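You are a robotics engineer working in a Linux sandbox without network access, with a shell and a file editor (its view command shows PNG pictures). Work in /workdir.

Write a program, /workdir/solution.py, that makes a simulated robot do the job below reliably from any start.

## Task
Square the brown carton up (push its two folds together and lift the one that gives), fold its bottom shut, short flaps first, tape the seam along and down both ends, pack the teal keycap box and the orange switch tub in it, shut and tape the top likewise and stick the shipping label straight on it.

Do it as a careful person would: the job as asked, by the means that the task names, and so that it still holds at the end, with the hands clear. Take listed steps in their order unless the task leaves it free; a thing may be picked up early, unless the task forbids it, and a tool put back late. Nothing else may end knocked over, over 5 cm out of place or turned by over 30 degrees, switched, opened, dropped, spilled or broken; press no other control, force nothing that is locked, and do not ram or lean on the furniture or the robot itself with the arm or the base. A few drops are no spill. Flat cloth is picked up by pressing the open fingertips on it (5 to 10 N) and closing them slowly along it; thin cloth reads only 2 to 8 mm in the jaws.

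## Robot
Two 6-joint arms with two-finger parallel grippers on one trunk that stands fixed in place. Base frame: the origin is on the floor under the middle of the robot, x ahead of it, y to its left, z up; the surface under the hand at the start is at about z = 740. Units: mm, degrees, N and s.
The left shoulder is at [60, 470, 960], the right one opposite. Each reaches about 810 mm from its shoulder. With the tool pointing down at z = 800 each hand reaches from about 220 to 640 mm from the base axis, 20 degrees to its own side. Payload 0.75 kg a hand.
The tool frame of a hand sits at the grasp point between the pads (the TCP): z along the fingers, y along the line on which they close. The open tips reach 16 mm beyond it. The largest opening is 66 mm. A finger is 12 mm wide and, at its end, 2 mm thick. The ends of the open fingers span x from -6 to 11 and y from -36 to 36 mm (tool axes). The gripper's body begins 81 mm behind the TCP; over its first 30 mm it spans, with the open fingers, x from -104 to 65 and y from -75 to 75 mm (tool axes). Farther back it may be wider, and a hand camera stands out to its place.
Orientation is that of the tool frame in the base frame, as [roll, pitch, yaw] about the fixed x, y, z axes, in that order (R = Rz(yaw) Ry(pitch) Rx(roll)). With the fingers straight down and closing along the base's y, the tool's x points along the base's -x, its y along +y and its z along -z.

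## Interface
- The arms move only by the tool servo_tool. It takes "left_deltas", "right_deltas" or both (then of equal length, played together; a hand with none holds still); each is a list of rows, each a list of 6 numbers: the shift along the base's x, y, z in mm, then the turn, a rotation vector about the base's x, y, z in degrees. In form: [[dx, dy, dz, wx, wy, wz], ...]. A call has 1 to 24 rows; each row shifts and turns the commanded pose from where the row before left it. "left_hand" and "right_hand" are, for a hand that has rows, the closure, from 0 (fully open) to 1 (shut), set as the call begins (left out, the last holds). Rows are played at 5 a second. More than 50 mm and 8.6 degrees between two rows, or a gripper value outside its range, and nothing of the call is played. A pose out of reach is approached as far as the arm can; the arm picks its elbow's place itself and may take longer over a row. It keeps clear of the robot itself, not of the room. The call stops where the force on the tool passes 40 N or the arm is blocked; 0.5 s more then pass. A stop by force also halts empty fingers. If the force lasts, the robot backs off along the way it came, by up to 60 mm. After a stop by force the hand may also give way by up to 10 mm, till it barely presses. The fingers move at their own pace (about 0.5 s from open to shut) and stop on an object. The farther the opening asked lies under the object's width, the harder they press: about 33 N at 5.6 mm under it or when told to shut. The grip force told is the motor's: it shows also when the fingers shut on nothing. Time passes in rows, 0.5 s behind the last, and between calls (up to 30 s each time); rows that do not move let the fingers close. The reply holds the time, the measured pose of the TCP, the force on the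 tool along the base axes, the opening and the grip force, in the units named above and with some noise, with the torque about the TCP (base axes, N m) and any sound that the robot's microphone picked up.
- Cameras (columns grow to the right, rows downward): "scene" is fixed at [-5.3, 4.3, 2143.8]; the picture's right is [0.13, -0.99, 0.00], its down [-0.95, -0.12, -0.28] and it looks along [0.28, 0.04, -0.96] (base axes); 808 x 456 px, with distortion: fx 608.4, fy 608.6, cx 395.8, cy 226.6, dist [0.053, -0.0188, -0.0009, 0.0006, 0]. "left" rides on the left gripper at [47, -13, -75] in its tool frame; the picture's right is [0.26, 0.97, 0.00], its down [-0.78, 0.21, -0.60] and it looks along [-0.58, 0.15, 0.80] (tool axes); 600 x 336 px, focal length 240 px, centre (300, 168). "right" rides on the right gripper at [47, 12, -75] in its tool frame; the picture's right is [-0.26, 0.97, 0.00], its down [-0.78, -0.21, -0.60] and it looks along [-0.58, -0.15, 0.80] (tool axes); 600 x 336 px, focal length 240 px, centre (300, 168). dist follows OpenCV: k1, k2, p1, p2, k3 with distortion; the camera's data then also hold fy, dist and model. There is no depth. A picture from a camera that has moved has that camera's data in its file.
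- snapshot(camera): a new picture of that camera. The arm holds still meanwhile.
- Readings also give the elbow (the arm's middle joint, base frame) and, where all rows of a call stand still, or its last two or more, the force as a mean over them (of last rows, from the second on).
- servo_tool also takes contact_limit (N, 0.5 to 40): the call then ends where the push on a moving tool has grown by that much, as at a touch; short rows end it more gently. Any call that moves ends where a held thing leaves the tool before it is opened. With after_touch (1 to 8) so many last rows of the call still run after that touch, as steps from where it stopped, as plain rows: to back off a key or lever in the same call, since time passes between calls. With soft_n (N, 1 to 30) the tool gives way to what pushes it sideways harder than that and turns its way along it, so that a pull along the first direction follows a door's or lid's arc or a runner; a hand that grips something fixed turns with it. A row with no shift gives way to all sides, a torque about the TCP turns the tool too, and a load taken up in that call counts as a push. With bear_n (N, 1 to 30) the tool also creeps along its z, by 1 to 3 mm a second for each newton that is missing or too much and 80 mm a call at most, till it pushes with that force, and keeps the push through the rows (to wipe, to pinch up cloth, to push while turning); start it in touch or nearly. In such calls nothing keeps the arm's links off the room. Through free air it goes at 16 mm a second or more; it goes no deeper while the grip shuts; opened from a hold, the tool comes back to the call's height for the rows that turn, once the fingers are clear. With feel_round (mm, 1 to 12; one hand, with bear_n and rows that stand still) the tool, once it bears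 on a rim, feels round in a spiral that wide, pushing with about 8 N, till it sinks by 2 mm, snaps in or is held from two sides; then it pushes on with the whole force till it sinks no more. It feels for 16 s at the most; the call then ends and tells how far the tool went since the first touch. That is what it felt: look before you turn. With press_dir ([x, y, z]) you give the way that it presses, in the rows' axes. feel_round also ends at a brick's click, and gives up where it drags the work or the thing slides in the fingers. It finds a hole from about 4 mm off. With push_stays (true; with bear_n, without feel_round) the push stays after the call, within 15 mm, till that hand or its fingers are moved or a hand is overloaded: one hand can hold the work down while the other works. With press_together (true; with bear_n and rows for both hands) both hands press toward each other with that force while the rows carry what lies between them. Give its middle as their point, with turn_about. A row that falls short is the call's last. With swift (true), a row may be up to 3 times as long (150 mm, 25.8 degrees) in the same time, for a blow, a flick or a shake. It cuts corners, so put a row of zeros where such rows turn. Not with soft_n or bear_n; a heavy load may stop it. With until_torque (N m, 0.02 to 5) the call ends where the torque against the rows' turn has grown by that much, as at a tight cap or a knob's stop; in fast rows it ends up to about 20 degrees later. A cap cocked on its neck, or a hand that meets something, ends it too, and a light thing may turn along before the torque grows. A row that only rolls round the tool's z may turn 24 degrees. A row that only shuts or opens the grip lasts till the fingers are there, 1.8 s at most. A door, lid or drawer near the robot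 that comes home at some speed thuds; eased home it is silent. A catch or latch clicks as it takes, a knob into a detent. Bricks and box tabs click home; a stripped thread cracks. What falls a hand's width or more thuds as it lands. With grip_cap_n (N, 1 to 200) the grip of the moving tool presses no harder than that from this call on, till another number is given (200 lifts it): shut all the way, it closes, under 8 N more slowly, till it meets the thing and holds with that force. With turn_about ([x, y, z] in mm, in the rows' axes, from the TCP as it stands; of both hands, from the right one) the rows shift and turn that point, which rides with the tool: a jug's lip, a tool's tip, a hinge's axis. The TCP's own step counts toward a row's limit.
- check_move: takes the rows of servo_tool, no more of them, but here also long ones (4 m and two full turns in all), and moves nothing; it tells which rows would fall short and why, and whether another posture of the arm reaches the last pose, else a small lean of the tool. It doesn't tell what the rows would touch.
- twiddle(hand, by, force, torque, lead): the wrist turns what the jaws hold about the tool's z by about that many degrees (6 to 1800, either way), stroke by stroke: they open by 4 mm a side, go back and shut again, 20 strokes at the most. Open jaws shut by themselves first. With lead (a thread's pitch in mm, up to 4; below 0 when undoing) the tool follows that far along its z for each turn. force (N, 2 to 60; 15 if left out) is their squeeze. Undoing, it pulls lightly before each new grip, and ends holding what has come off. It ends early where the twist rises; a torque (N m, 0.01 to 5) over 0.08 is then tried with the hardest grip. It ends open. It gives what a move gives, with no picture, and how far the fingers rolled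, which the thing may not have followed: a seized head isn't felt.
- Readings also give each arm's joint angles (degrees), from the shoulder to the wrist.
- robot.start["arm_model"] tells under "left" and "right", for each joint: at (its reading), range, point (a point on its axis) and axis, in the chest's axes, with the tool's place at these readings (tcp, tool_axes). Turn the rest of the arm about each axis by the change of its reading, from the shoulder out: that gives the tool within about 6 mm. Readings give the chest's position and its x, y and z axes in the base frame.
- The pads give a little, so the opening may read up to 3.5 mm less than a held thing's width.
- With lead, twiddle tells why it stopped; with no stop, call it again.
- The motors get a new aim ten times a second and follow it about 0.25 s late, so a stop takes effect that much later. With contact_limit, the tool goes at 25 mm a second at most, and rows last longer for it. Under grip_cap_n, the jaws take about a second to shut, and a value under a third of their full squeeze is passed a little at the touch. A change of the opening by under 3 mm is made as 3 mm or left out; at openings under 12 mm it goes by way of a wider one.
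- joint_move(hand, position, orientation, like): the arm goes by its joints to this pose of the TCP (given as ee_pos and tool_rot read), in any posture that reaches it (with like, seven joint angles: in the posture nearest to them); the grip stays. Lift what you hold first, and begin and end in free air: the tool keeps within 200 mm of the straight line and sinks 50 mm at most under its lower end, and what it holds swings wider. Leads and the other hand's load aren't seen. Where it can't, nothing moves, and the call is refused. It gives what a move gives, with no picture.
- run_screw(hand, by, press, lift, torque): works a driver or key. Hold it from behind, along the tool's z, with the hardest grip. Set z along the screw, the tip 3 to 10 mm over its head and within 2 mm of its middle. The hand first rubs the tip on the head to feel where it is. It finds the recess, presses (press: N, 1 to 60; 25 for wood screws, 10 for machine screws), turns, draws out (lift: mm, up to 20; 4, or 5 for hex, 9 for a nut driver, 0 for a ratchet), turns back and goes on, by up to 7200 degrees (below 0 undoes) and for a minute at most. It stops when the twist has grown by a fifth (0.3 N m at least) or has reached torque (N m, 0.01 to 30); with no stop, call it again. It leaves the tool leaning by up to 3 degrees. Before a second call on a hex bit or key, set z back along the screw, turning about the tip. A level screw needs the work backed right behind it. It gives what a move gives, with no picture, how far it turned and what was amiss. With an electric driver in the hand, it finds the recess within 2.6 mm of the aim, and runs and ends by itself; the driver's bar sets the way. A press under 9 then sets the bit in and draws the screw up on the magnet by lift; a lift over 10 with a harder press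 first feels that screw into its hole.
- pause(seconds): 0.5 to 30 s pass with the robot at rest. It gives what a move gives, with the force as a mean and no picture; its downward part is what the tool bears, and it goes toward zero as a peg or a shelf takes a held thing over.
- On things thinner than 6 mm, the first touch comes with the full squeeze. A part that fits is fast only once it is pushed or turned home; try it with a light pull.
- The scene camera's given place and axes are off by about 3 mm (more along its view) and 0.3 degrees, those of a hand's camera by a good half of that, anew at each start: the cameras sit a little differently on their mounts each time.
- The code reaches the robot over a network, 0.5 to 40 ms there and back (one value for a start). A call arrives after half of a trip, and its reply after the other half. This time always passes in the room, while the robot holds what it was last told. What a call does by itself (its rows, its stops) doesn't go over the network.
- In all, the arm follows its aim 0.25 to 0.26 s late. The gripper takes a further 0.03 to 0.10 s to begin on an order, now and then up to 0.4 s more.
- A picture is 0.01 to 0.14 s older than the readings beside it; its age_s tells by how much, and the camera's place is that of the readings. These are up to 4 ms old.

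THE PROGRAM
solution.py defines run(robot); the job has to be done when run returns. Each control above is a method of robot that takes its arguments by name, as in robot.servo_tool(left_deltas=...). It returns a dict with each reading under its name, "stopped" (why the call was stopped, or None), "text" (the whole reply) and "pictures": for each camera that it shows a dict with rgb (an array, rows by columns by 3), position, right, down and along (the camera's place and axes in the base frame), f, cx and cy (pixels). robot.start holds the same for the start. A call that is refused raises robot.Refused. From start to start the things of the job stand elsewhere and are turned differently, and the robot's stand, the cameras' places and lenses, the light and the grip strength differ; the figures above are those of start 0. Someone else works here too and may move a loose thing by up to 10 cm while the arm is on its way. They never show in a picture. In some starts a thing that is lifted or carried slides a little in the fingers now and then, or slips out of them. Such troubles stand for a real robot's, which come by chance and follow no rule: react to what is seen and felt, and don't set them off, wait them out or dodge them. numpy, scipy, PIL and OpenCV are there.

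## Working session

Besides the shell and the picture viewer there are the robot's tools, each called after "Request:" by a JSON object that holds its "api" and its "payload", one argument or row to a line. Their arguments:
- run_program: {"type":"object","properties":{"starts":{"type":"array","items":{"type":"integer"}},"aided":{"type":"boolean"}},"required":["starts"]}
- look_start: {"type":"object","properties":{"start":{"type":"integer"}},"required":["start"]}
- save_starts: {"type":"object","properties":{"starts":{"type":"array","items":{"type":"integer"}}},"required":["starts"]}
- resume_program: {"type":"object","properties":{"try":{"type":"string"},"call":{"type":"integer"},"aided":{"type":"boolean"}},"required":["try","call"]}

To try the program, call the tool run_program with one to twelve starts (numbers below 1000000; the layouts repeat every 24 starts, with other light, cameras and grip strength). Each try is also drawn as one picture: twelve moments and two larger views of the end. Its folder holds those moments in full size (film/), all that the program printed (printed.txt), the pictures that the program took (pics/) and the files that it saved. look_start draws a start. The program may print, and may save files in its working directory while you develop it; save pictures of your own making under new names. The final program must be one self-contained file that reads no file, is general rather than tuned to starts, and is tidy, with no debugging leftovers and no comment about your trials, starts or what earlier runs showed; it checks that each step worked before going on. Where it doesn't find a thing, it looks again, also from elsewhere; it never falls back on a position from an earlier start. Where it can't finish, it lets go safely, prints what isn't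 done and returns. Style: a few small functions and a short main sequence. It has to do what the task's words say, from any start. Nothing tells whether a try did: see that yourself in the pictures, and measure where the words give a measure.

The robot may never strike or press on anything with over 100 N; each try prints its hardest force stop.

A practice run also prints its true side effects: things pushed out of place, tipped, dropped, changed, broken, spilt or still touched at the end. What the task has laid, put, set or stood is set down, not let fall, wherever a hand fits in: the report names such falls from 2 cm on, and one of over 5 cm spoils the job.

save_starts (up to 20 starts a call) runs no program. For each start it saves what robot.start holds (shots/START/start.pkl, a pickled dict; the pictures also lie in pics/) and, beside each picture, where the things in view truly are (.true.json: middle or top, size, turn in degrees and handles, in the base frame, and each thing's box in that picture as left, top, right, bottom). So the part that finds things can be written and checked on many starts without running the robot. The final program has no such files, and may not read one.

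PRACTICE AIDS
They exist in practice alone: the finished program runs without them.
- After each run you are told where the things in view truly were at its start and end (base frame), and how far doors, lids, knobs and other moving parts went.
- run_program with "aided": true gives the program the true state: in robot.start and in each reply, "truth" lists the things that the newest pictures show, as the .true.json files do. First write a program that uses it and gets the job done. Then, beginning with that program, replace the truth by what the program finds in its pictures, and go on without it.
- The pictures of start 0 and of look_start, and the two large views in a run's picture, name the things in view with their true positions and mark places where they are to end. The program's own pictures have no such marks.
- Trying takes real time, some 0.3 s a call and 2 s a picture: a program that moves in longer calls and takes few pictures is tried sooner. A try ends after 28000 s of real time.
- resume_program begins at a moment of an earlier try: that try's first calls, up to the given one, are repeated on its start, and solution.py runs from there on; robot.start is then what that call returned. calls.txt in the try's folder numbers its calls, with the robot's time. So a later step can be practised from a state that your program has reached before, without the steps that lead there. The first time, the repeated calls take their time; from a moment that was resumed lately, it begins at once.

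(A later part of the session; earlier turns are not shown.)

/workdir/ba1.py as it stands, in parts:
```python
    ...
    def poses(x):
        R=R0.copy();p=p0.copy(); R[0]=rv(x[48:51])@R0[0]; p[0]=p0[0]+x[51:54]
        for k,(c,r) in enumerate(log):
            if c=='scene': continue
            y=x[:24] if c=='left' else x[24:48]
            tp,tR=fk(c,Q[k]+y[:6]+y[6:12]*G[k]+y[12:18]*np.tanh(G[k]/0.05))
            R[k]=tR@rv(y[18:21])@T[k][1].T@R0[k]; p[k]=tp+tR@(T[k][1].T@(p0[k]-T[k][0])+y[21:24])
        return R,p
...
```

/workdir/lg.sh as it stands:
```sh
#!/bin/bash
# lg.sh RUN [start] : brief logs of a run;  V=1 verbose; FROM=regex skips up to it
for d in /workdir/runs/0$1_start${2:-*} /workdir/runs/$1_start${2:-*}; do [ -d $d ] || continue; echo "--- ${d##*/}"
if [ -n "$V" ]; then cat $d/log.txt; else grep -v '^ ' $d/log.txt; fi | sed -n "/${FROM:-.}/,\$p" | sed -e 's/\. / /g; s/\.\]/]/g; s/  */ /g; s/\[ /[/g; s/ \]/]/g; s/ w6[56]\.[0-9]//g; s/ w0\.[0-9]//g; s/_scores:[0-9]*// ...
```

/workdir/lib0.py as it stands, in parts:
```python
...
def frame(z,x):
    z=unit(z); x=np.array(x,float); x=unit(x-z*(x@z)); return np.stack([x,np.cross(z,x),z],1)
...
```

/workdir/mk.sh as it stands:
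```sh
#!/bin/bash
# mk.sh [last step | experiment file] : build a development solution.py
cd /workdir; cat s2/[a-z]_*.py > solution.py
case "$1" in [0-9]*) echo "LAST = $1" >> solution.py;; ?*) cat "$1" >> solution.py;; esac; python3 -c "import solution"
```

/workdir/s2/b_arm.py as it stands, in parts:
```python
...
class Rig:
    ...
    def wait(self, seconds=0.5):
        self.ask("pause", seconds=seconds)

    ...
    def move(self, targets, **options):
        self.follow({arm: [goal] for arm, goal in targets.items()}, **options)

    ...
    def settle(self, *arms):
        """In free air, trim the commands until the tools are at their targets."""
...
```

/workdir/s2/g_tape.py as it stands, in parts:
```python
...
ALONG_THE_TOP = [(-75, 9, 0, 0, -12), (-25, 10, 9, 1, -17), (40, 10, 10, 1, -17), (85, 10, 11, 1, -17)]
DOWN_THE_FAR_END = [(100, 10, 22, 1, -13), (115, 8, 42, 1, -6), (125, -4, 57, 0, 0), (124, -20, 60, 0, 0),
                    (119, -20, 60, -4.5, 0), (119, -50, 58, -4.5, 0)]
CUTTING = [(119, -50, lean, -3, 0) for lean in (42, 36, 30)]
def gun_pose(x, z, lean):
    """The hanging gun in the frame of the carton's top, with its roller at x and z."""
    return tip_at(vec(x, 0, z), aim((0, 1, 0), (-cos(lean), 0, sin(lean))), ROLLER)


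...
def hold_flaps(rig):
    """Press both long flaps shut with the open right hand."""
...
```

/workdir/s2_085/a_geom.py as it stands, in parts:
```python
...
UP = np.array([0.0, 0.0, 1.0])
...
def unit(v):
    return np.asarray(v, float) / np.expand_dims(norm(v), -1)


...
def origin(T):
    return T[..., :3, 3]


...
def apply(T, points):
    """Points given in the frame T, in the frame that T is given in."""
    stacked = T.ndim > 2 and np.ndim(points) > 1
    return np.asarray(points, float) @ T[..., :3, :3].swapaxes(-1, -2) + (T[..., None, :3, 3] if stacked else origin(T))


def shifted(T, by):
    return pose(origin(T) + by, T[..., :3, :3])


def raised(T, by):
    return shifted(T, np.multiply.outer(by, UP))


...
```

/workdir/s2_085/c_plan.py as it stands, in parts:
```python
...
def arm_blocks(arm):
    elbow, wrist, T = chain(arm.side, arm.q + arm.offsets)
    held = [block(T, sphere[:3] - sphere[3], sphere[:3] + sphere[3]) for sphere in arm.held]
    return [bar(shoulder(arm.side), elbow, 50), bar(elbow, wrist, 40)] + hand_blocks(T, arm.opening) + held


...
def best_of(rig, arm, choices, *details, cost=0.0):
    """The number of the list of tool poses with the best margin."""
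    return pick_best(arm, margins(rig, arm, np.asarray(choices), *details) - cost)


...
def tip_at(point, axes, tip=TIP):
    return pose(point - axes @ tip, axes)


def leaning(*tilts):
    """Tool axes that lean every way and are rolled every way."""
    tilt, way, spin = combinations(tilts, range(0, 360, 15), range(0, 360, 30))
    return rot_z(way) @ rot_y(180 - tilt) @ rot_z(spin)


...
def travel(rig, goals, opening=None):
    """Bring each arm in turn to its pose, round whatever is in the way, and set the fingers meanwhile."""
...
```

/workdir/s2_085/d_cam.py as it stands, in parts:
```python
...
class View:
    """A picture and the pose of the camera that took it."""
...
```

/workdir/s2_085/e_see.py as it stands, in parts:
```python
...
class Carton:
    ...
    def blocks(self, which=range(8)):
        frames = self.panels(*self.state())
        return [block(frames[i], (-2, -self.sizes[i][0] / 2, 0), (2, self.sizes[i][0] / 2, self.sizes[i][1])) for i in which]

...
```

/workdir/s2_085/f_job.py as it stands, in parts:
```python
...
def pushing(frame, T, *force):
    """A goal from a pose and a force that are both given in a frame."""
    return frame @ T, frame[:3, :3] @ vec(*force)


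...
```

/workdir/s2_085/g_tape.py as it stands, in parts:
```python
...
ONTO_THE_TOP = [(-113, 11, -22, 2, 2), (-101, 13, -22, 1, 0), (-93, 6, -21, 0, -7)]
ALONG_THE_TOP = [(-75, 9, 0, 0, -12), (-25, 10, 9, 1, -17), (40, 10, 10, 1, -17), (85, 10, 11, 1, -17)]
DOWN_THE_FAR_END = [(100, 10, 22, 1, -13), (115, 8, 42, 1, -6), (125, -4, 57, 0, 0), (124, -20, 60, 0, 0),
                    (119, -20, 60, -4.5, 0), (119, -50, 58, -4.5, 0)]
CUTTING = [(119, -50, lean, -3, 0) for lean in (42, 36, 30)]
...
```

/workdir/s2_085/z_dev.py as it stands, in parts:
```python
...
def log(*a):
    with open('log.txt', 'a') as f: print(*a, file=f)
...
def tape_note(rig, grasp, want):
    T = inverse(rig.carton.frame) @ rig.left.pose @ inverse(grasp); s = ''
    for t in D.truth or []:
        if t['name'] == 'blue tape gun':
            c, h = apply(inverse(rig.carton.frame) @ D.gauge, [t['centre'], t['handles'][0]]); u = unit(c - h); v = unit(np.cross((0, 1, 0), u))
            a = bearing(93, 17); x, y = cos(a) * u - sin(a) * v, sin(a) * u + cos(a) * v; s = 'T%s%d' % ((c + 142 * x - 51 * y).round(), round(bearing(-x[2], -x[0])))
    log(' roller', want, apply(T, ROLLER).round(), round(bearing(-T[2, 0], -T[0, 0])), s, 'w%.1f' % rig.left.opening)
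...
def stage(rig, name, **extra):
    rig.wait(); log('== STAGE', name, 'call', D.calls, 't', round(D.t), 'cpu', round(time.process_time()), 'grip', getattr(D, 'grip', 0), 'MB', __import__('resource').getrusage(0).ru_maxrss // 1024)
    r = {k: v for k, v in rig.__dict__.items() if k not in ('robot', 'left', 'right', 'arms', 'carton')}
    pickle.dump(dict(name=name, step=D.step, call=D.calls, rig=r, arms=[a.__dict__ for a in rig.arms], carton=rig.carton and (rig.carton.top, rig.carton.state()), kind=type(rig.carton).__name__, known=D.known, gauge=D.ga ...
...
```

```bash
cd /workdir; rm e_.py; sed -i 's/(124, -20, 60, 0, 0),/(124, -20, 55, 0, 0),/; s/(125, -4, 57, 0, 0)/(125, -4, 53, 0, 0)/; s/(119, -20, 60, -4.5, 0), (119, -50, 58, -4.5, 0)/(119, -20, 55, -4.5, 0), (119, -50, 55, -4.5, 0)/' s2/g_tape.py; (python3 dry.py 0 1 2 3 4 5 > /tmp/d1.txt 2>&1 &  python3 dry.py 6 8 13 17 21 > /tmp/d2.txt 2>&1; wait); cat /tmp/d1.txt /tmp/d2.txt | cut -c1-260 | grep -v "slide clear\|feeder\|inside\|label\|seam" | head -120
```

```text
start 0 edge 198.0
    site squaring_scores:1257 [363.  85.] -100 margins [8, 18, 11, 11] score -1 here -1008
    site squaring_scores:1257 [363.  85.] -100 margins [8, 18, 11, 11] score -1 here -1
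    site taping_scores:1707 [356.  35.] 31 margins [2, 8, 20, 17, 1, 20] score -2 here -1009
    site taping_scores:1707 [356.  35.] 31 margins [2, 8, 20, 17, 1, 20] score -2 here -2
    site taping_scores:1707 [356.  35.] 31 margins [2, 8, 20, 17, 1, 20] score -2 here -2
    site turning_site:1935 [360.  30.] 0 margins [14, 14] score 0 here -15
    site taping_scores:1707 [356.  35.] 31 margins [2, 8, 20, 17, 1, 20] score -2 here -1004
    site taping_scores:1707 [356.  35.] 31 margins [2, 8, 20, 17, 1, 20] score -2 here -2
    site taping_scores:1707 [356.  35.] 31 margins [2, 8, 20, 17, 1, 20] score -2 here -2
    site taping_scores:1707 [356.  35.] 31 margins [2, 8, 20, 17, 1, 20] score -2 here -2
    site taping_scores:1707 [356.  35.] 31 margins [2, 8, 20, 17, 1, 20] score -2 here -2
    calls 417 cpu 18 wedge_open/l/tape gun:3
start 1 edge 194.0
    site squaring_scores:1257 [374.  85.] -100 margins [15, 6, 11, 11] score -1 here -1033
    site squaring_scores:1257 [374.  85.] -100 margins [15, 6, 11, 11] score -1 here -1
    site taping_scores:1707 [332.   5.] 31 margins [1, 11, 20, 17, 4, 20] score -3 here -1009
    site taping_scores:1707 [332.   5.] 31 margins [1, 11, 20, 17, 4, 20] score -3 here -3
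    site taping_scores:1707 [332.   5.] 31 margins [1, 11, 20, 17, 4, 20] score -3 here -3
    site turning_site:1935 [340.  10.] 0 margins [14, 14] score 0 here -14
    site taping_scores:1707 [332.   5.] 31 margins [1, 11, 20, 17, 4, 20] score -3 here -1004
    site taping_scores:1707 [332.   5.] 31 margins [1, 11, 20, 17, 4, 20] score -3 here -3
    site taping_scores:1707 [332.   5.] 31 margins [1, 11, 20, 17, 4, 20] score -3 here -3
    site taping_scores:1707 [332.   5.] 31 margins [1, 11, 20, 17, 4, 20] score -3 here -3
    site taping_scores:1707 [332.   5.] 31 margins [1, 11, 20, 17, 4, 20] score -3 here -3
    calls 413 cpu 19 run_tape/l/furn1:2
start 2 edge 294.0
    site squaring_scores:1257 [399.  70.] -100 margins [15, 18, 11, 11] score -2 here -1021
    site squaring_scores:1257 [399.  70.] -100 margins [15, 18, 11, 11] score -2 here -1020
    site squaring_scores:1257 [399.  70.] -100 margins [15, 18, 11, 11] score -2 here -2
    plan stand_up:1409 l -2
    site taping_scores:1707 [394.  95.] 31 margins [11, 0, 20, 18, 5, 19] score -3 here -1009
    site taping_scores:1707 [394.  95.] 31 margins [11, 0, 20, 18, 5, 19] score -3 here -3
    site taping_scores:1707 [394.  95.] 31 margins [11, 0, 20, 18, 5, 19] score -3 here -3
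    plan hold_flaps:1803 r 2
    route hold_flaps:1804 r 4 -83
    route hold_flaps:1804 r 4 -83
    calls 169 cpu 7 
start 3 edge 250.0
    site squaring_scores:1257 [370.  85.] -100 margins [15, 13, 11, 11] score -1 here -1004
    site squaring_scores:1257 [370.  85.] -100 margins [15, 13, 11, 11] score -1 here -1
    site taping_scores:1707 [374.  20.] 27 margins [6, 13, 20, 18, 8, 20] score -1 here -1009
    site taping_scores:1707 [374.  20.] 27 margins [6, 13, 20, 18, 8, 20] score -1 here -1
    site taping_scores:1707 [374.  20.] 27 margins [6, 13, 20, 18, 8, 20] score -1 here -1
    site turning_site:1935 [370.  10.] 0 margins [14, 7] score 0 here -3
    site taping_scores:1707 [374.  20.] 27 margins [6, 13, 20, 18, 8, 20] score -1 here -1004
    site taping_scores:1707 [374.  20.] 27 margins [6, 13, 20, 18, 8, 20] score -1 here -1
    site taping_scores:1707 [374.  20.] 27 margins [6, 13, 20, 18, 8, 20] score -1 here -1
    site taping_scores:1707 [374.  20.] 27 margins [6, 13, 20, 18, 8, 20] score -1 here -1
    site taping_scores:1707 [374.  20.] 27 margins [6, 13, 20, 18, 8, 20] score -1 here -1
    calls 411 cpu 14 
start 4 edge 306.0
    site squaring_scores:1257 [411.  70.] -100 margins [15, 4, 11, 11] score -2 here -1013
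    site squaring_scores:1257 [411.  70.] -100 margins [15, 4, 11, 11] score -2 here -1012
    site squaring_scores:1257 [411.  70.] -100 margins [15, 4, 11, 11] score -2 here -1004
    site squaring_scores:1257 [411.  70.] -100 margins [15, 4, 11, 11] score -2 here -2
    site taping_scores:1707 [406.  80.] 31 margins [9, -4, 20, 18, -2, 20] score -7 here -1009
    site taping_scores:1707 [406.  80.] 31 margins [9, -4, 20, 18, -2, 20] score -7 here -7
    plan crease_long_flaps:1597 r -1
    site taping_scores:1707 [406.  80.] 31 margins [9, -4, 20, 18, -2, 20] score -7 here -7
    site turning_site:1935 [406.  70.] 0 margins [14, 14] score 0 here -5
    site taping_scores:1707 [406.  80.] 31 margins [9, -4, 20, 18, -2, 20] score -7 here -1004
    site taping_scores:1707 [406.  80.] 31 margins [9, -4, 20, 18, -2, 20] score -7 here -7
    plan carry:1160 r -4
    plan carry:1160 r -6
    plan tuck_short_flaps:1614 l -9
    site taping_scores:1707 [406.  80.] 31 margins [9, -4, 20, 18, -2, 20] score -7 here -7
    site taping_scores:1707 [406.  80.] 31 margins [9, -4, 20, 18, -2, 20] score -7 here -7
    plan crease_long_flaps:1597 r -4
    site taping_scores:1707 [406.  80.] 31 margins [9, -4, 20, 18, -2, 20] score -7 here -7
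    calls 427 cpu 11 
start 5 edge 198.0
    site squaring_scores:1257 [363.  85.] -100 margins [15, 18, 11, 11] score -1 here -1009
    site squaring_scores:1257 [363.  85.] -100 margins [15, 18, 11, 11] score -1 here -1006
    site squaring_scores:1257 [363.  85.] -100 margins [15, 18, 11, 11] score -1 here -1
    site taping_scores:1707 [356.  35.] 27 margins [1, 15, 20, 18, 16, 20] score -2 here -1009
    site taping_scores:1707 [356.  35.] 27 margins [1, 15, 20, 18, 16, 20] score -2 here -2
    site taping_scores:1707 [356.  35.] 27 margins [1, 15, 20, 18, 16, 20] score -2 here -2
    site turning_site:1935 [360.  30.] 0 margins [14, 14] score 0 here -15
    site taping_scores:1707 [356.  35.] 27 margins [1, 15, 20, 18, 16, 20] score -2 here -1004
    site taping_scores:1707 [356.  35.] 27 margins [1, 15, 20, 18, 16, 20] score -2 here -2
    site taping_scores:1707 [356.  35.] 27 margins [1, 15, 20, 18, 16, 20] score -2 here -2
    site taping_scores:1707 [356.  35.] 27 margins [1, 15, 20, 18, 16, 20] score -2 here -2
    site taping_scores:1707 [356.  35.] 27 margins [1, 15, 20, 18, 16, 20] score -2 here -2
    calls 424 cpu 18 
start 6 edge 198.0
    site squaring_scores:1257 [363.  85.] -100 margins [15, 18, 11, 11] score -1 here -1010
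    site squaring_scores:1257 [363.  85.] -100 margins [15, 18, 11, 11] score -1 here -1013
    site squaring_scores:1257 [363.  85.] -100 margins [15, 18, 11, 11] score -1 here -1
    site taping_scores:1707 [368.   5.] 27 margins [0, 15, 20, 18, 7, 20] score -2 here -1009
    site taping_scores:1707 [368.   5.] 27 margins [0, 15, 20, 18, 7, 20] score -2 here -2
    site taping_scores:1707 [368.   5.] 27 margins [0, 15, 20, 18, 7, 20] score -2 here -2
    site turning_site:1935 [360.  10.] 0 margins [14, 14] score 0 here -15
    site taping_scores:1707 [368.   5.] 27 margins [0, 15, 20, 18, 7, 20] score -2 here -1004
    site taping_scores:1707 [368.   5.] 27 margins [0, 15, 20, 18, 7, 20] score -2 here -2
    site taping_scores:1707 [368.   5.] 27 margins [0, 15, 20, 18, 7, 20] score -2 here -2
    site taping_scores:1707 [368.   5.] 27 margins [0, 15, 20, 18, 7, 20] score -2 here -2
    site taping_scores:1707 [368.   5.] 27 margins [0, 15, 20, 18, 7, 20] score -2 here -2
start 8 edge 250.0
    site squaring_scores:1257 [370.  85.] -100 margins [15, 13, 11, 11] score -1 here -1031
    site squaring_scores:1257 [370.  85.] -100 margins [15, 13, 11, 11] score -1 here -1026
    site squaring_scores:1257 [370.  85.] -100 margins [15, 13, 11, 11] score -1 here -1021
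    site squaring_scores:1257 [370.  85.] -100 margins [15, 13, 11, 11] score -1 here -16
    site squaring_scores:1257 [370.  85.] -100 margins [15, 13, 11, 11] score -1 here -1
    plan stand_up:1409 l 1
    site taping_scores:1707 [374.  20.] 27 margins [6, 13, 20, 18, 8, 20] score -1 here -1009
    site taping_scores:1707 [374.  20.] 27 margins [6, 13, 20, 18, 8, 20] score -1 here -1
    site taping_scores:1707 [374.  20.] 27 margins [6, 13, 20, 18, 8, 20] score -1 here -1
    site turning_site:1935 [370.  10.] 0 margins [14, 14] score 0 here -3
    site taping_scores:1707 [374.  20.] 27 margins [6, 13, 20, 18, 8, 20] score -1 here -1004
    site taping_scores:1707 [374.  20.] 27 margins [6, 13, 20, 18, 8, 20] score -1 here -1
    site taping_scores:1707 [374.  20.] 27 margins [6, 13, 20, 18, 8, 20] score -1 here -1
    site taping_scores:1707 [374.  20.] 27 margins [6, 13, 20, 18, 8, 20] score -1 here -1
    site taping_scores:1707 [374.  20.] 27 margins [6, 13, 20, 18, 8, 20] score -1 here -1
    calls 428 cpu 16 
start 13 edge 194.0
    site squaring_scores:1257 [314. 100.] -100 margins [12, 18, 11, 10] score -27 here -1009
    site squaring_scores:1257 [314. 100.] -100 margins [12, 18, 11, 10] score -27 here -27
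    plan stand_up:1409 l -4
    site taping_scores:1707 [380.  50.] 27 margins [5, 12, 20, 18, 13, 20] score -2 here -1010
```

```bash
cd /workdir; grep TROUBLE /tmp/d1.txt /tmp/d2.txt | cut -c1-250; grep -h "calls" /tmp/d2.txt; sed -n 110,138p s2/z_dev.py
```

```text
/tmp/d1.txt:    TROUBLE tape_seam the right arm finds no clear way #169 [('run_tape', 1839), ('hold_flaps', 1804)]
    calls 429 cpu 19 slide_flat/r/furn1:3 hover_over_carton/r/room:0 run_tape/l/label:1
    calls 428 cpu 16 
    calls 425 cpu 18 set_down/l/flat carton:-11 carry/r/flat carton:2 wedge_open/l/furn1:2 stand_up/l/furn0:1 stand_up/l/tape gun:0 take_between/r/label:2
    calls 428 cpu 14 
    calls 430 cpu 18 set_down/l/flat carton:-11 carry/r/flat carton:2 wedge_open/l/tape gun:-1
def stage(rig, name, **extra):
    rig.wait(); log('== STAGE', name, 'call', D.calls, 't', round(D.t), 'cpu', round(time.process_time()), 'grip', getattr(D, 'grip', 0), 'MB', __import__('resource').getrusage(0).ru_maxrss // 1024)
    r = {k: v for k, v in rig.__dict__.items() if k not in ('robot', 'left', 'right', 'arms', 'carton')}
    pickle.dump(dict(name=name, step=D.step, call=D.calls, rig=r, arms=[a.__dict__ for a in rig.arms], carton=rig.carton and (rig.carton.top, rig.carton.state()), kind=type(rig.carton).__name__, known=D.known, gauge=D.gauge, extra=extra), open('state_%.2f.pkl' % D.t, 'wb'))
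def restore(rig, d):
    rig.__dict__.update(d['rig'])
    for a, v in zip(rig.arms, d['arms']): a.__dict__.update(v)
    if d['carton']: top, p = d['carton']; rig.carton = globals()[d.get('kind', 'Carton')](level(*p[:3]), top, p[3], p[4:])
    D.known, D.gauge, D.calls, D.extra, D.pairs, D.step = d['known'], d['gauge'], d['call'], d['extra'], [0] * 5, d['step']
def run(robot):
    robot = Counting(robot); D.step = -1
    if robot.start['t'] > 0:
        robot.start = {**robot.start, 'pictures': pickle.load(open('/workdir/shots/0/start.pkl', 'rb'))['pictures']}
    rig = Rig(robot)
    if robot.start['t'] > 0:
        f = min(sorted(glob.glob('/workdir/runs/*_start%d/state_*.pkl' % START))[::-1], key=lambda f: round(abs(float(f[:-4].split('_')[-1]) - robot.start['t']), 1))
        log('resumed', f, robot.start['t']); restore(rig, pickle.load(open(f, 'rb')))
    try:
        if 'experiment' in globals(): experiment(rig)
        else:
            for D.step in range(D.step + 1, LAST):
                persist(rig, STEPS[D.step], tries=TRIES); stage(rig, STEPS[D.step].__name__)
    except Failed as e: trouble_note(run, e); View(rig); View(rig, rig.left); View(rig, rig.right)
    except Exception: log('CRASH', traceback.format_exc())
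    finally:
        for p in D.pics:
            v = p.pop('view'); p['pose'] = v.pose if v else p['pose']
        pickle.dump(dict(pics=D.pics), open('dump.pkl', 'wb'))
LAST = len(STEPS); TRIES = 4
```

```bash
cd /workdir; cat > ex/t2.py <<'EOF'

def run_tape(rig, grasp):
    (left, right), carton = rig.arms, rig.carton
    def lead(stations, step=6, pic=False):
        for x, z, lean, forward_push, upward_push in stations:
            rig.heard = ""
            rig.move({left: pushing(carton.frame, gun_pose(x, z, lean) @ grasp, forward_push, 0, upward_push)}, step=step)
            if pic: View(rig, right)
            tape_note(rig, grasp, (x, z, lean, forward_push, upward_push, rig.heard))
    stage(rig, 'measured', grasp=grasp)
    held = hold_flaps(rig); View(rig)
    lead([(-140, 20, -8, 0, 0), (-130, -42, -10, 0, 0)], step=15)
    rig.settle(left)
    for push in (2, 3, 4, 5, 6, 7, 8):
        lead([(-118, -42, -10, push, 0)]); h = rig.heard; rig.wait()
        if "rip" in rig.heard: break
    push = min(push + 1, 6)
    lead([(-118, -20, -15, push, 2), (-117, 0, -20, push, 3)] + ONTO_THE_TOP)
    rig.move({right: raised(held, 60)}, step=12)
    rig.move({right: shifted(held, 60 * UP - 170 * carton.frame[:3, 1])})
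    lead(ALONG_THE_TOP, step=10)
    axes = leaning(10, 20, 30, 40); at = apply(carton.frame, (-5, -52, 0)); poses = tip_at(at, axes)
    eye = poses @ right.eye; look = unit(apply(carton.frame, (112, 0, 0)) - origin(eye))
    cost = 200 * np.maximum(0.85 - (look * eye[:, :3, 2]).sum(1), 0)
    i = best_of(rig, right, np.stack([poses, raised(poses, 40)], 1), [carton.blocks(range(4)) + arm_blocks(left)] * 2, cost=cost); log('cost', cost[i])
    travel(rig, {right: raised(poses[i], 40)}, 0); rig.move({right: raised(poses[i], 12)}); rig.move({right: (poses[i], -16 * UP)}, step=6)
    View(rig, right)
    stage(rig, 'pinned', grasp=grasp)
    lead(DOWN_THE_FAR_END + CUTTING + [(150, -50, 35, 0, 0), (160, 90, 10, 0, 0)], pic=True)
    rig.move({right: raised(right.pose, 60)})
LAST = 6; TRIES = 1
EOF
./mk.sh ex/t2.py; grep -n "START" s2/z_dev.py | head
```

```text
4:START = int(os.getcwd().split('start')[-1]) if 'start' in os.getcwd() else -1
125:        f = min(sorted(glob.glob('/workdir/runs/*_start%d/state_*.pkl' % START))[::-1], key=lambda f: round(abs(float(f[:-4].split('_')[-1]) - robot.start['t']), 1))
```

Request:
{"api": "resume_program", "payload": {
  "try": "081_start4",
  "call": 260,
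  "aided": true
}}

```text
start 4: the program ran to its end; ended at 708 s after 191 calls; force stops 0; side effects: none; picture: runs/086_start4/film.png
truly, at the start (base frame, mm): teal keycap box middle [411.0, -232.0, 756.0], turned -144.0 degrees; brown carton inside top [414.0, 258.0, 818.0], turned -54.0 degrees; orange switch tub middle [457.0, -50.0, 771.0], turned 177.0 degrees; shipping label middle [634.0, -122.0, 815.0], turned -101.0 degrees; brown carton left bottom flap middle [363.0, 259.0, 748.0], turned to 0.0 degrees (shut 90.0, open 0.0); brown carton left wall middle [428.0, 306.0, 748.0], turned to 2.0 degrees (shut 90.0, open 0.0); brown carton front bottom flap middle [378.0, 232.0, 742.0], turned to 0.0 degrees (shut 90.0, open 0.0); brown carton left top flap middle [493.0, 353.0, 748.0], turned to 0.0 degrees (shut 90.0, open 0.0); brown carton front top flap middle [513.0, 331.0, 742.0], turned to 0.0 degrees (shut 90.0, open 0.0); brown carton back bottom flap middle [466.0, 111.0, 751.0], turned to 0.0 degrees (shut 90.0, open 0.0); brown carton back wall middle [534.0, 160.0, 751.0], turned to 178.0 degrees (shut 90.0, open 0.0); brown carton back top flap middle [602.0, 209.0, 751.0], turned to 0.0 degrees (shut 90.0, open 0.0); blue tape gun middle [504.0, 537.0, 769.0], turned 11.0 degrees
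truly, at the end (base frame, mm): brown carton middle [543.0, 271.0, 861.0], turned -147.0 degrees; teal keycap box middle [419.0, -338.0, 756.0], turned 179.0 degrees; orange switch tub middle [580.0, -338.0, 771.0], turned 135.0 degrees; shipping label middle [634.0, -122.0, 815.0], turned -101.0 degrees; blue tape gun middle [507.0, 548.0, 769.0], turned 19.0 degrees; brown carton front bottom flap middle [560.0, 246.0, 930.0], turned to 52.7 degrees (shut 90.0, open 0.0); brown carton front top flap middle [543.0, 271.0, 778.0], turned to 0.7 degrees (shut 90.0, open 0.0); brown carton left bottom flap middle [639.0, 244.0, 904.0], turned to 88.8 degrees (shut 90.0, open 0.0); brown carton left wall middle [672.0, 264.0, 861.0], turned to 87.4 degrees (shut 90.0, open 0.0); sticker roll middle [416.0, -500.0, 752.0], turned 90.0 degrees; brown carton right bottom flap middle [526.0, 166.0, 904.0], turned to 88.8 degrees (shut 90.0, open 0.0); brown carton left top flap middle [672.0, 264.0, 782.0], turned to 0.3 degrees (shut 90.0, open 0.0); brown carton right wall middle [493.0, 146.0, 861.0], turned to 87.4 degrees (shut 90.0, open 0.0); brown carton back bottom flap middle [606.0, 165.0, 930.0], turned to 52.5 degrees (shut 90.0, open 0.0); brown carton right top flap middle [493.0, 146.0, 782.0], turned to -0.0 degrees (shut 90.0, open 0.0); brown carton back wall middle [622.0, 139.0, 861.0], turned to 92.6 degrees (shut 90.0, open 0.0)
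truly, parts that move: brown carton left bottom flap turns from 90 (shut) to 0 (open) degrees: 0 at the start, 0 to 110.3 on the way, 88.8 at the end; brown carton left wall turns from 90 (shut) to 0 (open) degrees: 2 at the start, 2 to 91.7 on the way, 87.4 at the end; brown carton front bottom flap turns from 90 (shut) to 0 (open) degrees: 0 at the start, -6.2 to 90.3 on the way, 52.7 at the end; brown carton left top flap turns from 90 (shut) to 0 (open) degrees: 0 at the start, 0 to 0.3 on the way, 0.3 at the end; brown carton front top flap turns from 90 (shut) to 0 (open) degrees: 0 at the start, -1.1 to 3.8 on the way, 0.7 at the end; brown carton back bottom flap turns from 90 (shut) to 0 (open) degrees: 0 at the start, -0.8 to 90.3 on the way, 52.5 at the end; brown carton back wall turns from 90 (shut) to 0 (open) degrees: 178 at the start, 88.3 to 178 on the way, 92.6 at the end; brown carton back top flap turns from 90 (shut) to 0 (open) degrees: 0 at the start, -2.2 to 2.4 on the way, 1.4 at the end
```

```bash
cd /workdir; W=210 ./lg.sh 86 | tail -70
```

```text
--- 086_start4
resumed /workdir/runs/081_start4/state_417.20.pkl 417.2
carton #281 P0 q0.33 [440 159 76 3 76 -4 47 -2] 
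carton #302 P3 q0.35 [440 160 76 2 65 0 76 -3] 
site taping [406 80] 31 [9, -4, 20, 18, -2, 20] score -7 here -1009
carton #314 P6 q0.33 [406 82 32 4 67 0 75 0] 
site taping [406 80] 31 [9, -4, 20, 18, -2, 20] score -7 here -11
plan crease_long_flaps:1597 r -4
carton #348 P9 q0.33 [402 80 26 4 89 51 88 45] 
== fold_flaps call 349 t 556 cpu 20 grip 20.5 MB 564
site taping [406 80] 31 [9, -4, 20, 18, -2, 20] score -7 here -1002
carton #361 P12 q0.33 [394 88 31 4 89 53 86 45] 
site taping [394.2 88.1] 31 [13, -2, 20, 18, 1, 20] score -7 here -7
find tape gun m0.60 q0.37 [512 539] 11 err [1.9 2.3] 0.2
gun q0.44 [-7.7 2.1 -7.8 0.3 -12.3 0.6] true [12.5 -9.4 -4.7] roller err [-2.1 -4.2 4.1]
== measured call 388 t 623 cpu 26 grip 20.5 MB 713
seam [0 0.5 -0.5] 0.34 height 2
MOVED brown carton back wall ([433.0, 22.0, 861.0], 421) [460.0, 38.0, 861.0] #422 run_tape:2280 [array([-128, -4, 227], dtype=int32), array([83, -66, 127], dtype=int32)]
MOVED brown carton ([380.0, 169.0, 861.0], 422) [433.0, 202.0, 861.0] #423 run_tape:2280 [array([-3, -102, 235], dtype=int32), array([136, -213, 127], dtype=int32)]
MOVED brown carton back wall ([460.0, 38.0, 861.0], 422) [511.0, 70.0, 861.0] #423 run_tape:2280 [array([-83, 28, 235], dtype=int32), array([56, -82, 127], dtype=int32)]
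MOVED brown carton ([433.0, 202.0, 861.0], 423) [487.0, 236.0, 861.0] #424 run_tape:2280 [array([0, -99, 236], dtype=int32), array([83, -247, 127], dtype=int32)]
MOVED brown carton back wall ([511.0, 70.0, 861.0], 423) [565.0, 104.0, 861.0] #424 run_tape:2280 [array([-77, 32, 236], dtype=int32), array([5, -115, 127], dtype=int32)]
MOVED brown carton ([487.0, 236.0, 861.0], 424) [526.0, 261.0, 861.0] #425 run_tape:2280 [array([-11, -108, 236], dtype=int32), array([29, -281, 127], dtype=int32)]
MOVED brown carton back wall ([565.0, 104.0, 861.0], 424) [604.0, 128.0, 861.0] #425 run_tape:2280 [array([-89, 23, 236], dtype=int32), array([-48, -149, 127], dtype=int32)]
cost 0.0
== pinned call 430 t 672 cpu 27 grip 20.5 MB 718
[11.9 53.7 15.6 56.6 97.4 -15.4]
TROUBLE tape_seam the left arm does not reach [586 190 1085] #444 [('rows_needed', 256), ('leg', 249)]
TROUBLE run the left arm does not reach [586 190 1085] #448 [('rows_needed', 256), ('leg', 249)]
```

```bash
cd /workdir; grep "roller \|heard" runs/086_start4/printed.txt | cut -c1-200 | head -60; ls runs/086_start4/pics runs/086_start4/film | tr '\n' ' '
```

```text
runs/086_start4/film: 00_413s.png 01_445s.png 02_471s.png 03_497s.png 04_552s.png 05_552s.png 06_581s.png 07_612s.png 08_621s.png 09_667s.png 10_703s.png 11_708s.png  runs/086_start4/pics: 318_scene.json 318_scene.png 319_left.json 319_left.png 320_right.json 320_right.png 340_scene.json 340_scene.png 341_left.json 341_left.png 342_right.json 342_right.png 352_scene.json 352_scene.png 353_left.json 353_left.png 354_right.json 354_right.png 388_scene.json 388_scene.png 389_left.json 389_left.png 390_right.json 390_right.png 401_scene.json 401_scene.png 402_left.json 402_left.png 403_right.json 403_right.png 407_scene.json 407_scene.png 408_left.json 408_left.png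 424_scene.json 424_scene.png 425_right.json 425_right.png 429_scene.json 429_scene.png 430_right.json 430_right.png 439_right.json 439_right.png 440_scene.json 440_scene.png 473_right.json 473_right.png 476_right.json 476_right.png 494_scene.json 494_scene.png 495_left.json 495_left.png 496_right.json 496_right.png 
```

View /workdir/runs/086_start4/film.png

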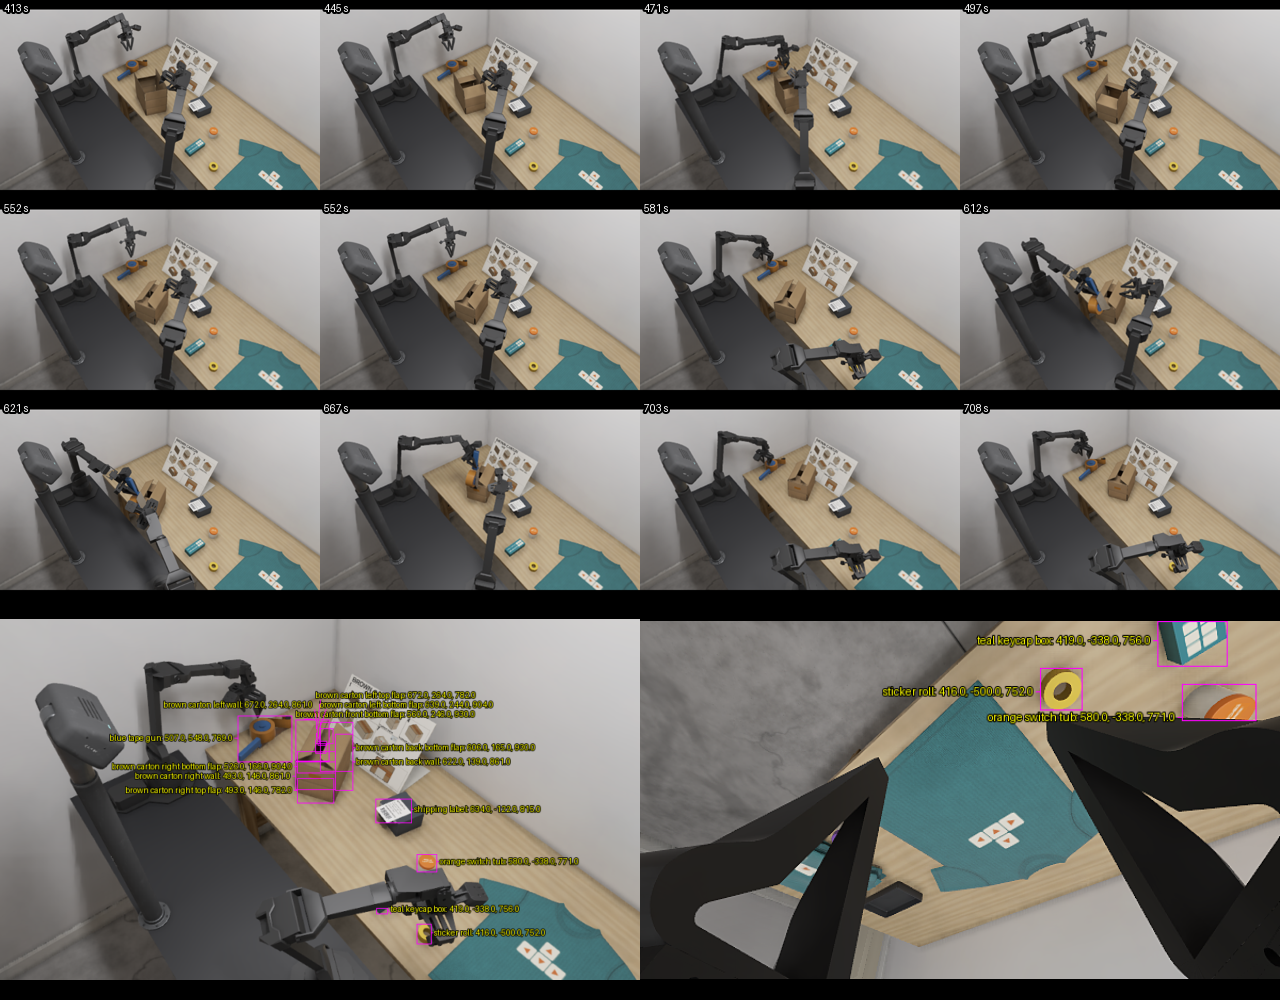

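```bash
cd /workdir; zcat -f runs/086_start4/printed.txt | head -5 | cut -c1-200; cat tp.sh; ./tp.sh 86 | cut -c1-200 | head -50
```

```text
#!/bin/bash
# tp.sh RUN [start]: roller path and sounds
for d in /workdir/runs/0$1_start${2:-*} /workdir/runs/$1_start${2:-*}; do [ -d $d ] || continue; echo "--- ${d##*/}"; grep "^ roller\|heard\|^gun \|^seam\|^tape" $d/log.txt | sed -E "s/^ #.*heard: ([a-z, ]*).*/<\1>/; s/ roller \(([^)]*)\)/(\1)/; s/\. / /g; s/\.\]/]/g; s/  +/ /g; s/\[ /[/g; s/, /,/g; s/\] -?[0-9]+ /]/; s/\) \[/)[/; s/rip/r/g; s/ w(21\.[6-9]|22\.[01])//" | tr '\n' ' ' | sed 's/gun q/\ngun q/g; s/ tape /\ntape /g'; echo; done
--- 086_start4

gun q0.44 [-7.7 2.1 -7.8 0.3 -12.3 0.6] true [12.5 -9.4 -4.7] roller err [-2.1 -4.2 4.1] seam [0 0.5 -0.5] 0.34 height 2 (-140,20,-8,0,0,'')[-139 3 19]T[-142 -1 16]-8 (-130,-42,-10,0,0,'')[-128 3 -44]
```

```bash
cd /workdir; grep "^ roller\|heard" runs/086_start4/log.txt | cut -c1-190 | head -50; grep -n "^ #4[012][0-9]" runs/086_start4/log.txt | cut -c1-220 | head -30
```

```text
 roller (-140, 20, -8, 0, 0, '') [-139.    3.   19.] -8 T[-142.   -1.   16.]-8 w21.9
 roller (-130, -42, -10, 0, 0, '') [-128.    3.  -44.] -10 T[-130.   -1.  -47.]-10 w21.9
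 roller (-118, -42, -10, 2, 0, '') [-118.   -0.  -43.] -10 T[-124.   -4.  -47.]-9 w21.9
 roller (-118, -42, -10, 3, 0, '') [-116.    0.  -43.] -11 T[-122.   -2.  -47.]-9 w21.9
 roller (-118, -42, -10, 4, 0, '') [-114.   -0.  -43.] -11 T[-121.   -5.  -47.]-9 w22.1
 roller (-118, -42, -10, 5, 0, '') [-111.   -1.  -42.] -11 T[-121.   -4.  -47.]-9 w22.3
 roller (-118, -42, -10, 6, 0, '') [-107.   -1.  -42.] -11 T[-122.   -5.  -49.]-7 w22.6
 roller (-118, -42, -10, 7, 0, '') [-104.   -0.  -41.] -12 T[-122.   -4.  -50.]-6 w22.9
 roller (-118, -42, -10, 8, 0, '') [-98.  -1. -40.] -12 T[-122.   -5.  -51.]-5 w23.4
 #415 run_tape:2277 l[ 241  -24 1068] e[13  4  2] F[-3  9 -7] w23.4 slip[ 12 -10  -5]   ['heard: rip'] C348,154,-148 bbf=90 bw=92 fbf=90 rbf=90 rw=87
 roller (-118, -20, -15, 6, 2, ' rip') [-100.   -3.  -15.] -17 T[-123.   -5.  -29.]-9 w23.4
 roller (-117, 0, -20, 6, 3, '') [-101.   -3.    6.] -22 T[-122.   -7.   -9.]-15 w23.3
 roller (-113, 11, -22, 2, 2, '') [-104.   -3.   16.] -23 T[-117.   -6.    4.]-19 w22.6
 roller (-101, 13, -22, 1, 0, '') [-105.   -1.   13.] -22 T[-117.   -3.    2.]-18 w22.6
 roller (-93, 6, -21, 0, -7, '') [-109.    4.   -7.] -20 T[-121.   -1.  -17.]-16 w22.6
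 roller (-75, 9, 0, 0, -12, '') [-78.   9. -12.] 0 T[-84.   2. -17.]1 w21.9
 roller (-25, 10, 9, 1, -17, '') [-17.  12.  -7.] 8 T[-24.   8. -11.]9 w21.8
 roller (40, 10, 10, 1, -17, '') [47. 14. -7.] 9 T[ 40.   9. -11.]10 w21.8
 roller (85, 10, 11, 1, -17, '') [93. 13. -7.] 10 T[ 88.   9. -11.]10 w21.8
 roller (100, 10, 22, 1, -13, '') [112.  11.  -5.] 20 T[106.   7.  -8.]21 w21.8
 #433 withdraw:1044 l[ 522  157 1165] e[ 1  2 -2] F[-13   5 -12] w21.8 slip[ 13 -12  -6]   ['heard: snap'] C543,271,-147 bbf=52 bw=92 fbf=52 lbf=88 rbf=88 rw=87
183: #400 run_tape:2272 l[ 231  -26 1049] e[ 0  0 -1] F[-1  7 -5] w21.9 slip[13 -9 -4]    C348,154,-148 bbf=90 bw=92 fbf=90 rbf=90 rw=87
184: #401 run_tape:2274 l[ 241  -21 1048] e[ 0 -1 -2] F[  0 -11  -3] w21.9 slip[13 -9 -5]    C348,154,-148 bbf=90 bw=92 fbf=90 rbf=90 rw=87
186: #402 run_tape:2274 slip[13 -9 -5]    C348,154,-148 bbf=90 bw=92 fbf=90 rbf=90 rw=87
187: #403 run_tape:2274 l[ 241  -20 1048] e[ 0 -1 -2] F[  0 -10  -3] w21.9 slip[12 -9 -5]    C348,154,-148 bbf=90 bw=92 fbf=90 rbf=90 rw=87
189: #404 run_tape:2274 slip[12 -9 -5]    C348,154,-148 bbf=90 bw=92 fbf=90 rbf=90 rw=87
190: #405 run_tape:2274 l[ 243  -20 1049] e[ 2  0 -2] F[ -1 -11  -3] w22.1 slip[13 -9 -4]    C348,154,-148 bbf=90 bw=92 fbf=90 rbf=90 rw=87
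192: #406 run_tape:2274 slip[13 -9 -5]    C348,154,-148 bbf=90 bw=92 fbf=90 rbf=90 rw=87
193: #407 run_tape:2274 l[ 244  -19 1049] e[ 3  1 -1] F[ 0 -9 -3] w22.3 slip[12 -9 -5]    C348,154,-148 bbf=90 bw=92 fbf=90 rbf=90 rw=87
195: #408 run_tape:2274 slip[13 -9 -5]    C348,154,-148 bbf=90 bw=92 fbf=90 rbf=90 rw=87
196: #409 run_tape:2274 l[ 248  -17 1049] e[ 7  2 -1] F[  0 -10  -2] w22.6 slip[13 -9 -5]    C348,154,-148 bbf=90 bw=92 fbf=90 rbf=90 rw=87
198: #410 run_tape:2274 slip[13 -9 -5]    C348,154,-148 bbf=90 bw=92 fbf=90 rbf=90 rw=87
199: #411 run_tape:2274 l[ 250  -16 1049] e[ 9  4 -1] F[-1 -7 -4] w22.9 slip[ 13 -10  -5]    C348,154,-148 bbf=90 bw=92 fbf=90 rbf=90 rw=87
201: #412 run_tape:2274 slip[ 12 -10  -5]    C348,154,-148 bbf=90 bw=92 fbf=90 rbf=90 rw=87
202: #413 run_tape:2274 l[ 253  -15 1049] e[12  5 -1] F[ -1 -10  -3] w23.4 slip[ 13 -10  -5]    C348,154,-148 bbf=90 bw=92 fbf=90 rbf=90 rw=87
204: #414 run_tape:2274 slip[12 -9 -5]    C348,154,-148 bbf=90 bw=92 fbf=90 rbf=90 rw=87
205: #415 run_tape:2277 l[ 241  -24 1068] e[13  4  2] F[-3  9 -7] w23.4 slip[ 12 -10  -5]   ['heard: rip'] C348,154,-148 bbf=90 bw=92 fbf=90 rbf=90 rw=87
207: #416 run_tape:2277 l[ 227  -33 1080] e[11  3  2] F[-2  7 -7] w23.3 slip[ 13 -10  -5]    C348,154,-148 bbf=90 bw=92 fbf=90 rbf=90 rw=87
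209: #417 run_tape:2277 l[ 220  -35 1087] e[6 1 2] F[-1  9 -7] w22.6 slip[ 13 -10  -5]    C348,154,-148 bbf=90 bw=92 fbf=90 rbf=90 rw=87
211: #418 run_tape:2277 l[ 220  -33 1086] e[-4 -3 -1] F[  0 -12  -1] w22.6 slip[ 12 -11  -5]    C348,154,-148 bbf=90 bw=92 fbf=90 rbf=90 rw=87
213: #419 run_tape:2277 l[ 223  -29 1071] e[-11  -5 -11] F[ -1 -11  -2] w22.6 slip[ 13 -11  -5]    C348,154,-148 bbf=90 bw=92 fbf=90 rbf=90 rw=87
215: #420 run_tape:2278 r[430 100 986] e[ 5 -3  2] F[ -8 -12  -3] w55.8 slip[ 12 -11  -4]    C354,154,-147 bbf=52 bw=92 fbf=53 rbf=88 rw=87
216: #421 run_tape:2279 r[517 -44 988] e[ 4 -2  4] F[11  8  1] w55.8 slip[ 12 -11  -5]    C355,154,-147 bbf=52 bw=92 fbf=53 rbf=88 rw=87
218: #422 run_tape:2280 l[ 304   17 1088] e[ -2  -2 -22] F[ 0 -1 -8] w21.9 slip[ 13 -11  -5]    C380,169,-146 bbf=52 bw=92 fbf=52 rbf=88 rw=87
222: #423 run_tape:2280 l[ 376   66 1096] e[  2   5 -18] F[-6  5 -8] w21.8 slip[ 12 -12  -5]    C433,202,-147 bbf=52 bw=92 fbf=52 rbf=88 rw=87
226: #424 run_tape:2280 l[ 433  102 1097] e[  1   6 -17] F[-8  5 -8] w21.8 slip[ 12 -12  -5]    C487,236,-147 bbf=52 bw=92 fbf=52 rbf=88 rw=87
230: #425 run_tape:2280 l[ 475  127 1097] e[  1   5 -18] F[-9  3 -8] w21.8 slip[ 13 -11  -6]    C526,261,-147 bbf=52 bw=92 fbf=52 rbf=88 rw=87
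234: #426 run_tape:2285 r[415  37 965] e[-1  3  1] F[-7 -9 -2] w0.0 slip[ 13 -11  -6]    C526,261,-147 bbf=52 bw=92 fbf=52 rbf=88 rw=87
235: #427 run_tape:2285 r[414  38 938] e[-2  3  1] F[1 3 3] w0.0 slip[ 13 -11  -6]    C526,261,-147 bbf=52 bw=92 fbf=52 rbf=88 rw=87
236: #428 run_tape:2285 r[411  33 908] e[ -6  -1 -16] F[0 2 3] w0.0 slip[ 12 -12  -6]    C526,261,-147 bbf=52 bw=92 fbf=52 rbf=88 rw=87
237: #429 PIC 23 right
```

```bash
cd /workdir; python3 -c "
from PIL import Image
a=Image.open('runs/086_start4/film/11_708s.png'); print(a.size)
w,h=a.size
b=a.crop((int(w*.42),int(h*.2),int(w*.72),int(h*.6))).resize((900,680),Image.LANCZOS)
c=Image.open('runs/086_start4/pics/495_left.png')
o=Image.new('RGB',(1500,680)); o.paste(b,(0,0)); o.paste(c,(900,0)); o.paste(Image.open('runs/086_start4/pics/473_right.png'),(900,340)); o.save('v/a.png')"; for r in 83 84 85 76 69; do echo; grep -h "^ roller\|heard" runs/0${r}_start*/log.txt | sed -E 's/^ #([0-9]+).*heard: ([a-z, ]*).*/<\2>/; s/ roller //; s/\. / /g; s/  +/ /g' | head -34 | tr '\n' ' ' | cut -c1-1500; done
```

```text
(640, 400)

(-140, 20, -8) [-140 3 15.] -8 (-130, -42, -8) [-131 3 -45.] -8 <rip> (-118, -42, -10) [-119 -4 -39.] -10 (-118, -20, -15) [-107 -2 -14.] -17 (-117, 0, -20) [-105 -4 11.] -22 (-113, 11, -22) [-103 -3 18.] -23 (-101, 13, -22) [-96 -3 16.] -22 (-93, 6, -21) [-101 -6 13.] -20 <snap, rip> (-75, 9, 0) [-80 -1 11.] 1 <rip, rip> (-25, 10, 9) [-23 -1 11.] 8 <rip> (40, 10, 10) [41 -0 11.] 9 <rip> (85, 10, 11) [84 -0 11.] 10 <rip> (100, 10, 22) [105 1 10.] 20 (115, 8, 42) [125 5 -4.] 40 (125, -4, 57) [122 0 -4.] 57 (124, -20, 60) [123 -0 -13.] 60 <rip> (119, -20, 60) [120 0 -12.] 61 (119, -50, 58) [121 -4 -14.] 60 (119, -50, 42) [122 -7 -11.] 44 (119, -50, 36) [122 -8 -10.] 37 (119, -50, 30) [122 -9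 -8.] 31 (150, -50, 35) [149 -5 -24.] 36 <snap> (160, 90, 10) [160 -1 90.] 10 

(-140, 20, -5, 0, 0) [-140 3 16.] -5 T[-141 0 14.]-5 w21.9 (-130, -36, -5, 0, 0) [-131 3 -39.] -5 T[-132 1 -41.]-5 w21.9 (-118, -36, -5, 2.5, 0) [-119 -2 -33.] -5 T[-121 -3 -35.]-5 w21.9 (-118, -36, -5, 4, 0) [-112 -3 -32.] -6 T[-120 -4 -36.]-4 w22.4 (-119, -20, -5, 2.5, 0) [-111 0 -21.] -5 T[-122 -3 -26.]-2 w22.6 (-119, -5, -5, 2.5, 0) [-111 1 -6.] -6 T[-123 -5 -11.]-2 w22.6 (-116, 16, -2, 0, 0) [-114 -0 16.] -2 T[-117 -10 13.]-2 w21.9 (-98, 17, 5, 0, 0) [-97 -0 18.] 5 T[-101 -8 15.]6 w21.9 

(-140, 20, -8, 0, 0) [-140 3 15.] -8 T[-142 0 13.]-8 w21.9 (-118, -40, -22, 6, 0) [-104 3 -42.] -24 T[-121 -2 -55.]-18 w23.2 (-118, -40, -3, 2.5, 0) [-119 1 -42.] -3 T[-121 -20 -46.]-3 w21.9 (-118, -40, -16, 6, 0) [-104 4 -42.] -18 T[-122 -21 -57.]-12 w23.4 (-118, -40, -6, 2.5, 0) [-119 1 -42.] -7 T[-123 -21 -50.]-5 w21.9 (-118, -40, -12, 6, 0) [-104 3 -42.] -14 T[-120 -24 -56.]-8 w23.3 (-118, -40, -9, 2.5, 0) [-119 5 -51.] -9 T[-121 -21 -62.]-9 w21.9 (-118, -40, -16, 2.5, 0) [-119 2 -45.] -17 T[-121 -24 -58.]-15 w22.1 (-118, -40, -22, 2.5, 0) [-120 2 -44.] -22 T[-122 -25 -58.]-21 w22.0 (-118, -40, -30, 4, 0) [-115 3 -44.] -31 T[-123 -24 -65.]-26 w22.8 (-118, -40, -12, 4, 0) [-113 0 -41.] -13 T[-121 -26 -58.]-10 w22.6 (-118, -40, -16, 4, 0) [-114 -1 -40.] -17 T[-123 -30 -59.]-13 w22.6 (-118, -20, -16, 4, 2) [-111 1 -17.] -18 T[-122 -28 -38.]-13 w22.7 (-117, 0, -20, 3.5, 3) [-107 -0 4.] -22 T[-122 -27 -20.]-15 w23.2 (-113, 11, -22, 2, 2) [-108 -0 14.] -23 T[-122 -27 -11.]-17 w23.2 (-101, 13, -22, 1, 0) [-107 -0 11.] -22 T[-122 -27 -13.]-15 w23.2 (-93, 6, -21, 0, -7) [-105 4 -6.] -18 T[-121 -22 -29.]-12 w23.2 (-75, 9, 0, 0, -12) [-80 11 -17.] 1 T[-84 -19 -33.]2 w21.9 (-25, 10, 10, 1, -17) [-21 12 -14.] 9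 T[-27 -18 -29.]10 w21.9 (40, 10, 10, 1, -17) [ 42 13 -14.] 10 T[ 35 -15 -29.]10 w21.9 (85, 10, 11, 1, -17) [ 88 12 -14.] 10 T[ 82 -16 -29.]11 w21.9 (100, 10, 22, 1, -13) [106 10 -10.] 20 T[ 99 -20 -24.]20 w21.9 (115, 8, 42, 1, -6) [120 3 -5.] 40 T[108 -26 -15.]40 w21.9 (125, -4

(-140, 20, -6) [-139 1 17.] -6 (-130, -42, -6) [-128 2 -46.] -6 <rip> (-118, -42, -6) [-116 2 -41.] -7 (-117, -20, -10) [-111 -4 -12.] -11 (-117, 0, -15) [-105 -4 11.] -17 (-113, 11, -20) [-103 -1 18.] -21 (-103, 15, -22) [-101 -1 19.] -22 (-85, 12, -22) [-87 2 10.] -21 <snap, rip> <rip> (-40, 12, -15) [-43 1 9.] -14 <rip, rip> (20, 12, 0) [19 4 9.] 0 (80, 12, 0) [80 5 9.] 0 (100, 12, 15) [104 4 8.] 14 <snap> (118, 13, 35) [125 2 10.] 33 (130, 0, 55) [129 -1 2.] 55 (130, -42, 60) [128 -2 -41.] 60 (120, -42, 60) [120 -1 -40.] 60 (119, -50, 58) [120 -1 -44.] 59 (119, -50, 42) [120 -1 -45.] 43 (119, -50, 36) [122 -1 -45.] 37 (119, -50, 30) [123 -0 -44.] 31 (150, -50, 35) [149 -0 -49.] 35 (160, 90, 10) [161 -1 92.] 9 

(-140, 20, -6) [-139 -1 17.] -6 (-130, -42, -6) [-133 1 -44.] -6 <rip> (-118, -42, -6) [-119 -0 -44.] -7 (-117, -20, -10) [-113 -1 -15.] -11 <rip> (-117, 0, -15) [-107 -4 12.] -17 (-113, 11, -20) [-98 -1 17.] -21 (-103, 15, -22) [-96 -2 19.] -22 <rip> (-85, 12, -22) [-86 -1 12.] -22 <rip> (-40, 12, -15) [-38 0 11.] -14 <rip, rip> (20, 12, 0) [24 4 11.] 0 <rip> (80, 12, 0) [85 4 11.] 0 <rip> (100, 12, 15) [113 8 5.] 14 (118, 13, 35) [131 5 6.] 33 (130, 0, 55) [133 2 -1.] 55 (130, -42, 60) [133 3 -42.] 60 (120, -42, 60) [120 2 -44.] 61 (119, -50, 58) [120 1 -47.] 59 (119, -50, 42) [119 2 -49.] 43 <snap> (119, -50, 36) [121 2 -49.] 37 (119, -50, 30) [122 3 -50.] 31 (150, -50, 35) [155 4 -50.] 35 (160, 90, 10) [166 3 91.] 10 (-140, 20, -6) [-141 2 22.] -6 (-130, -42, -6) [-130 1 -41.] -6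 <rip> (-118, -42, -6) [-118 -0 -43.] -7 
```

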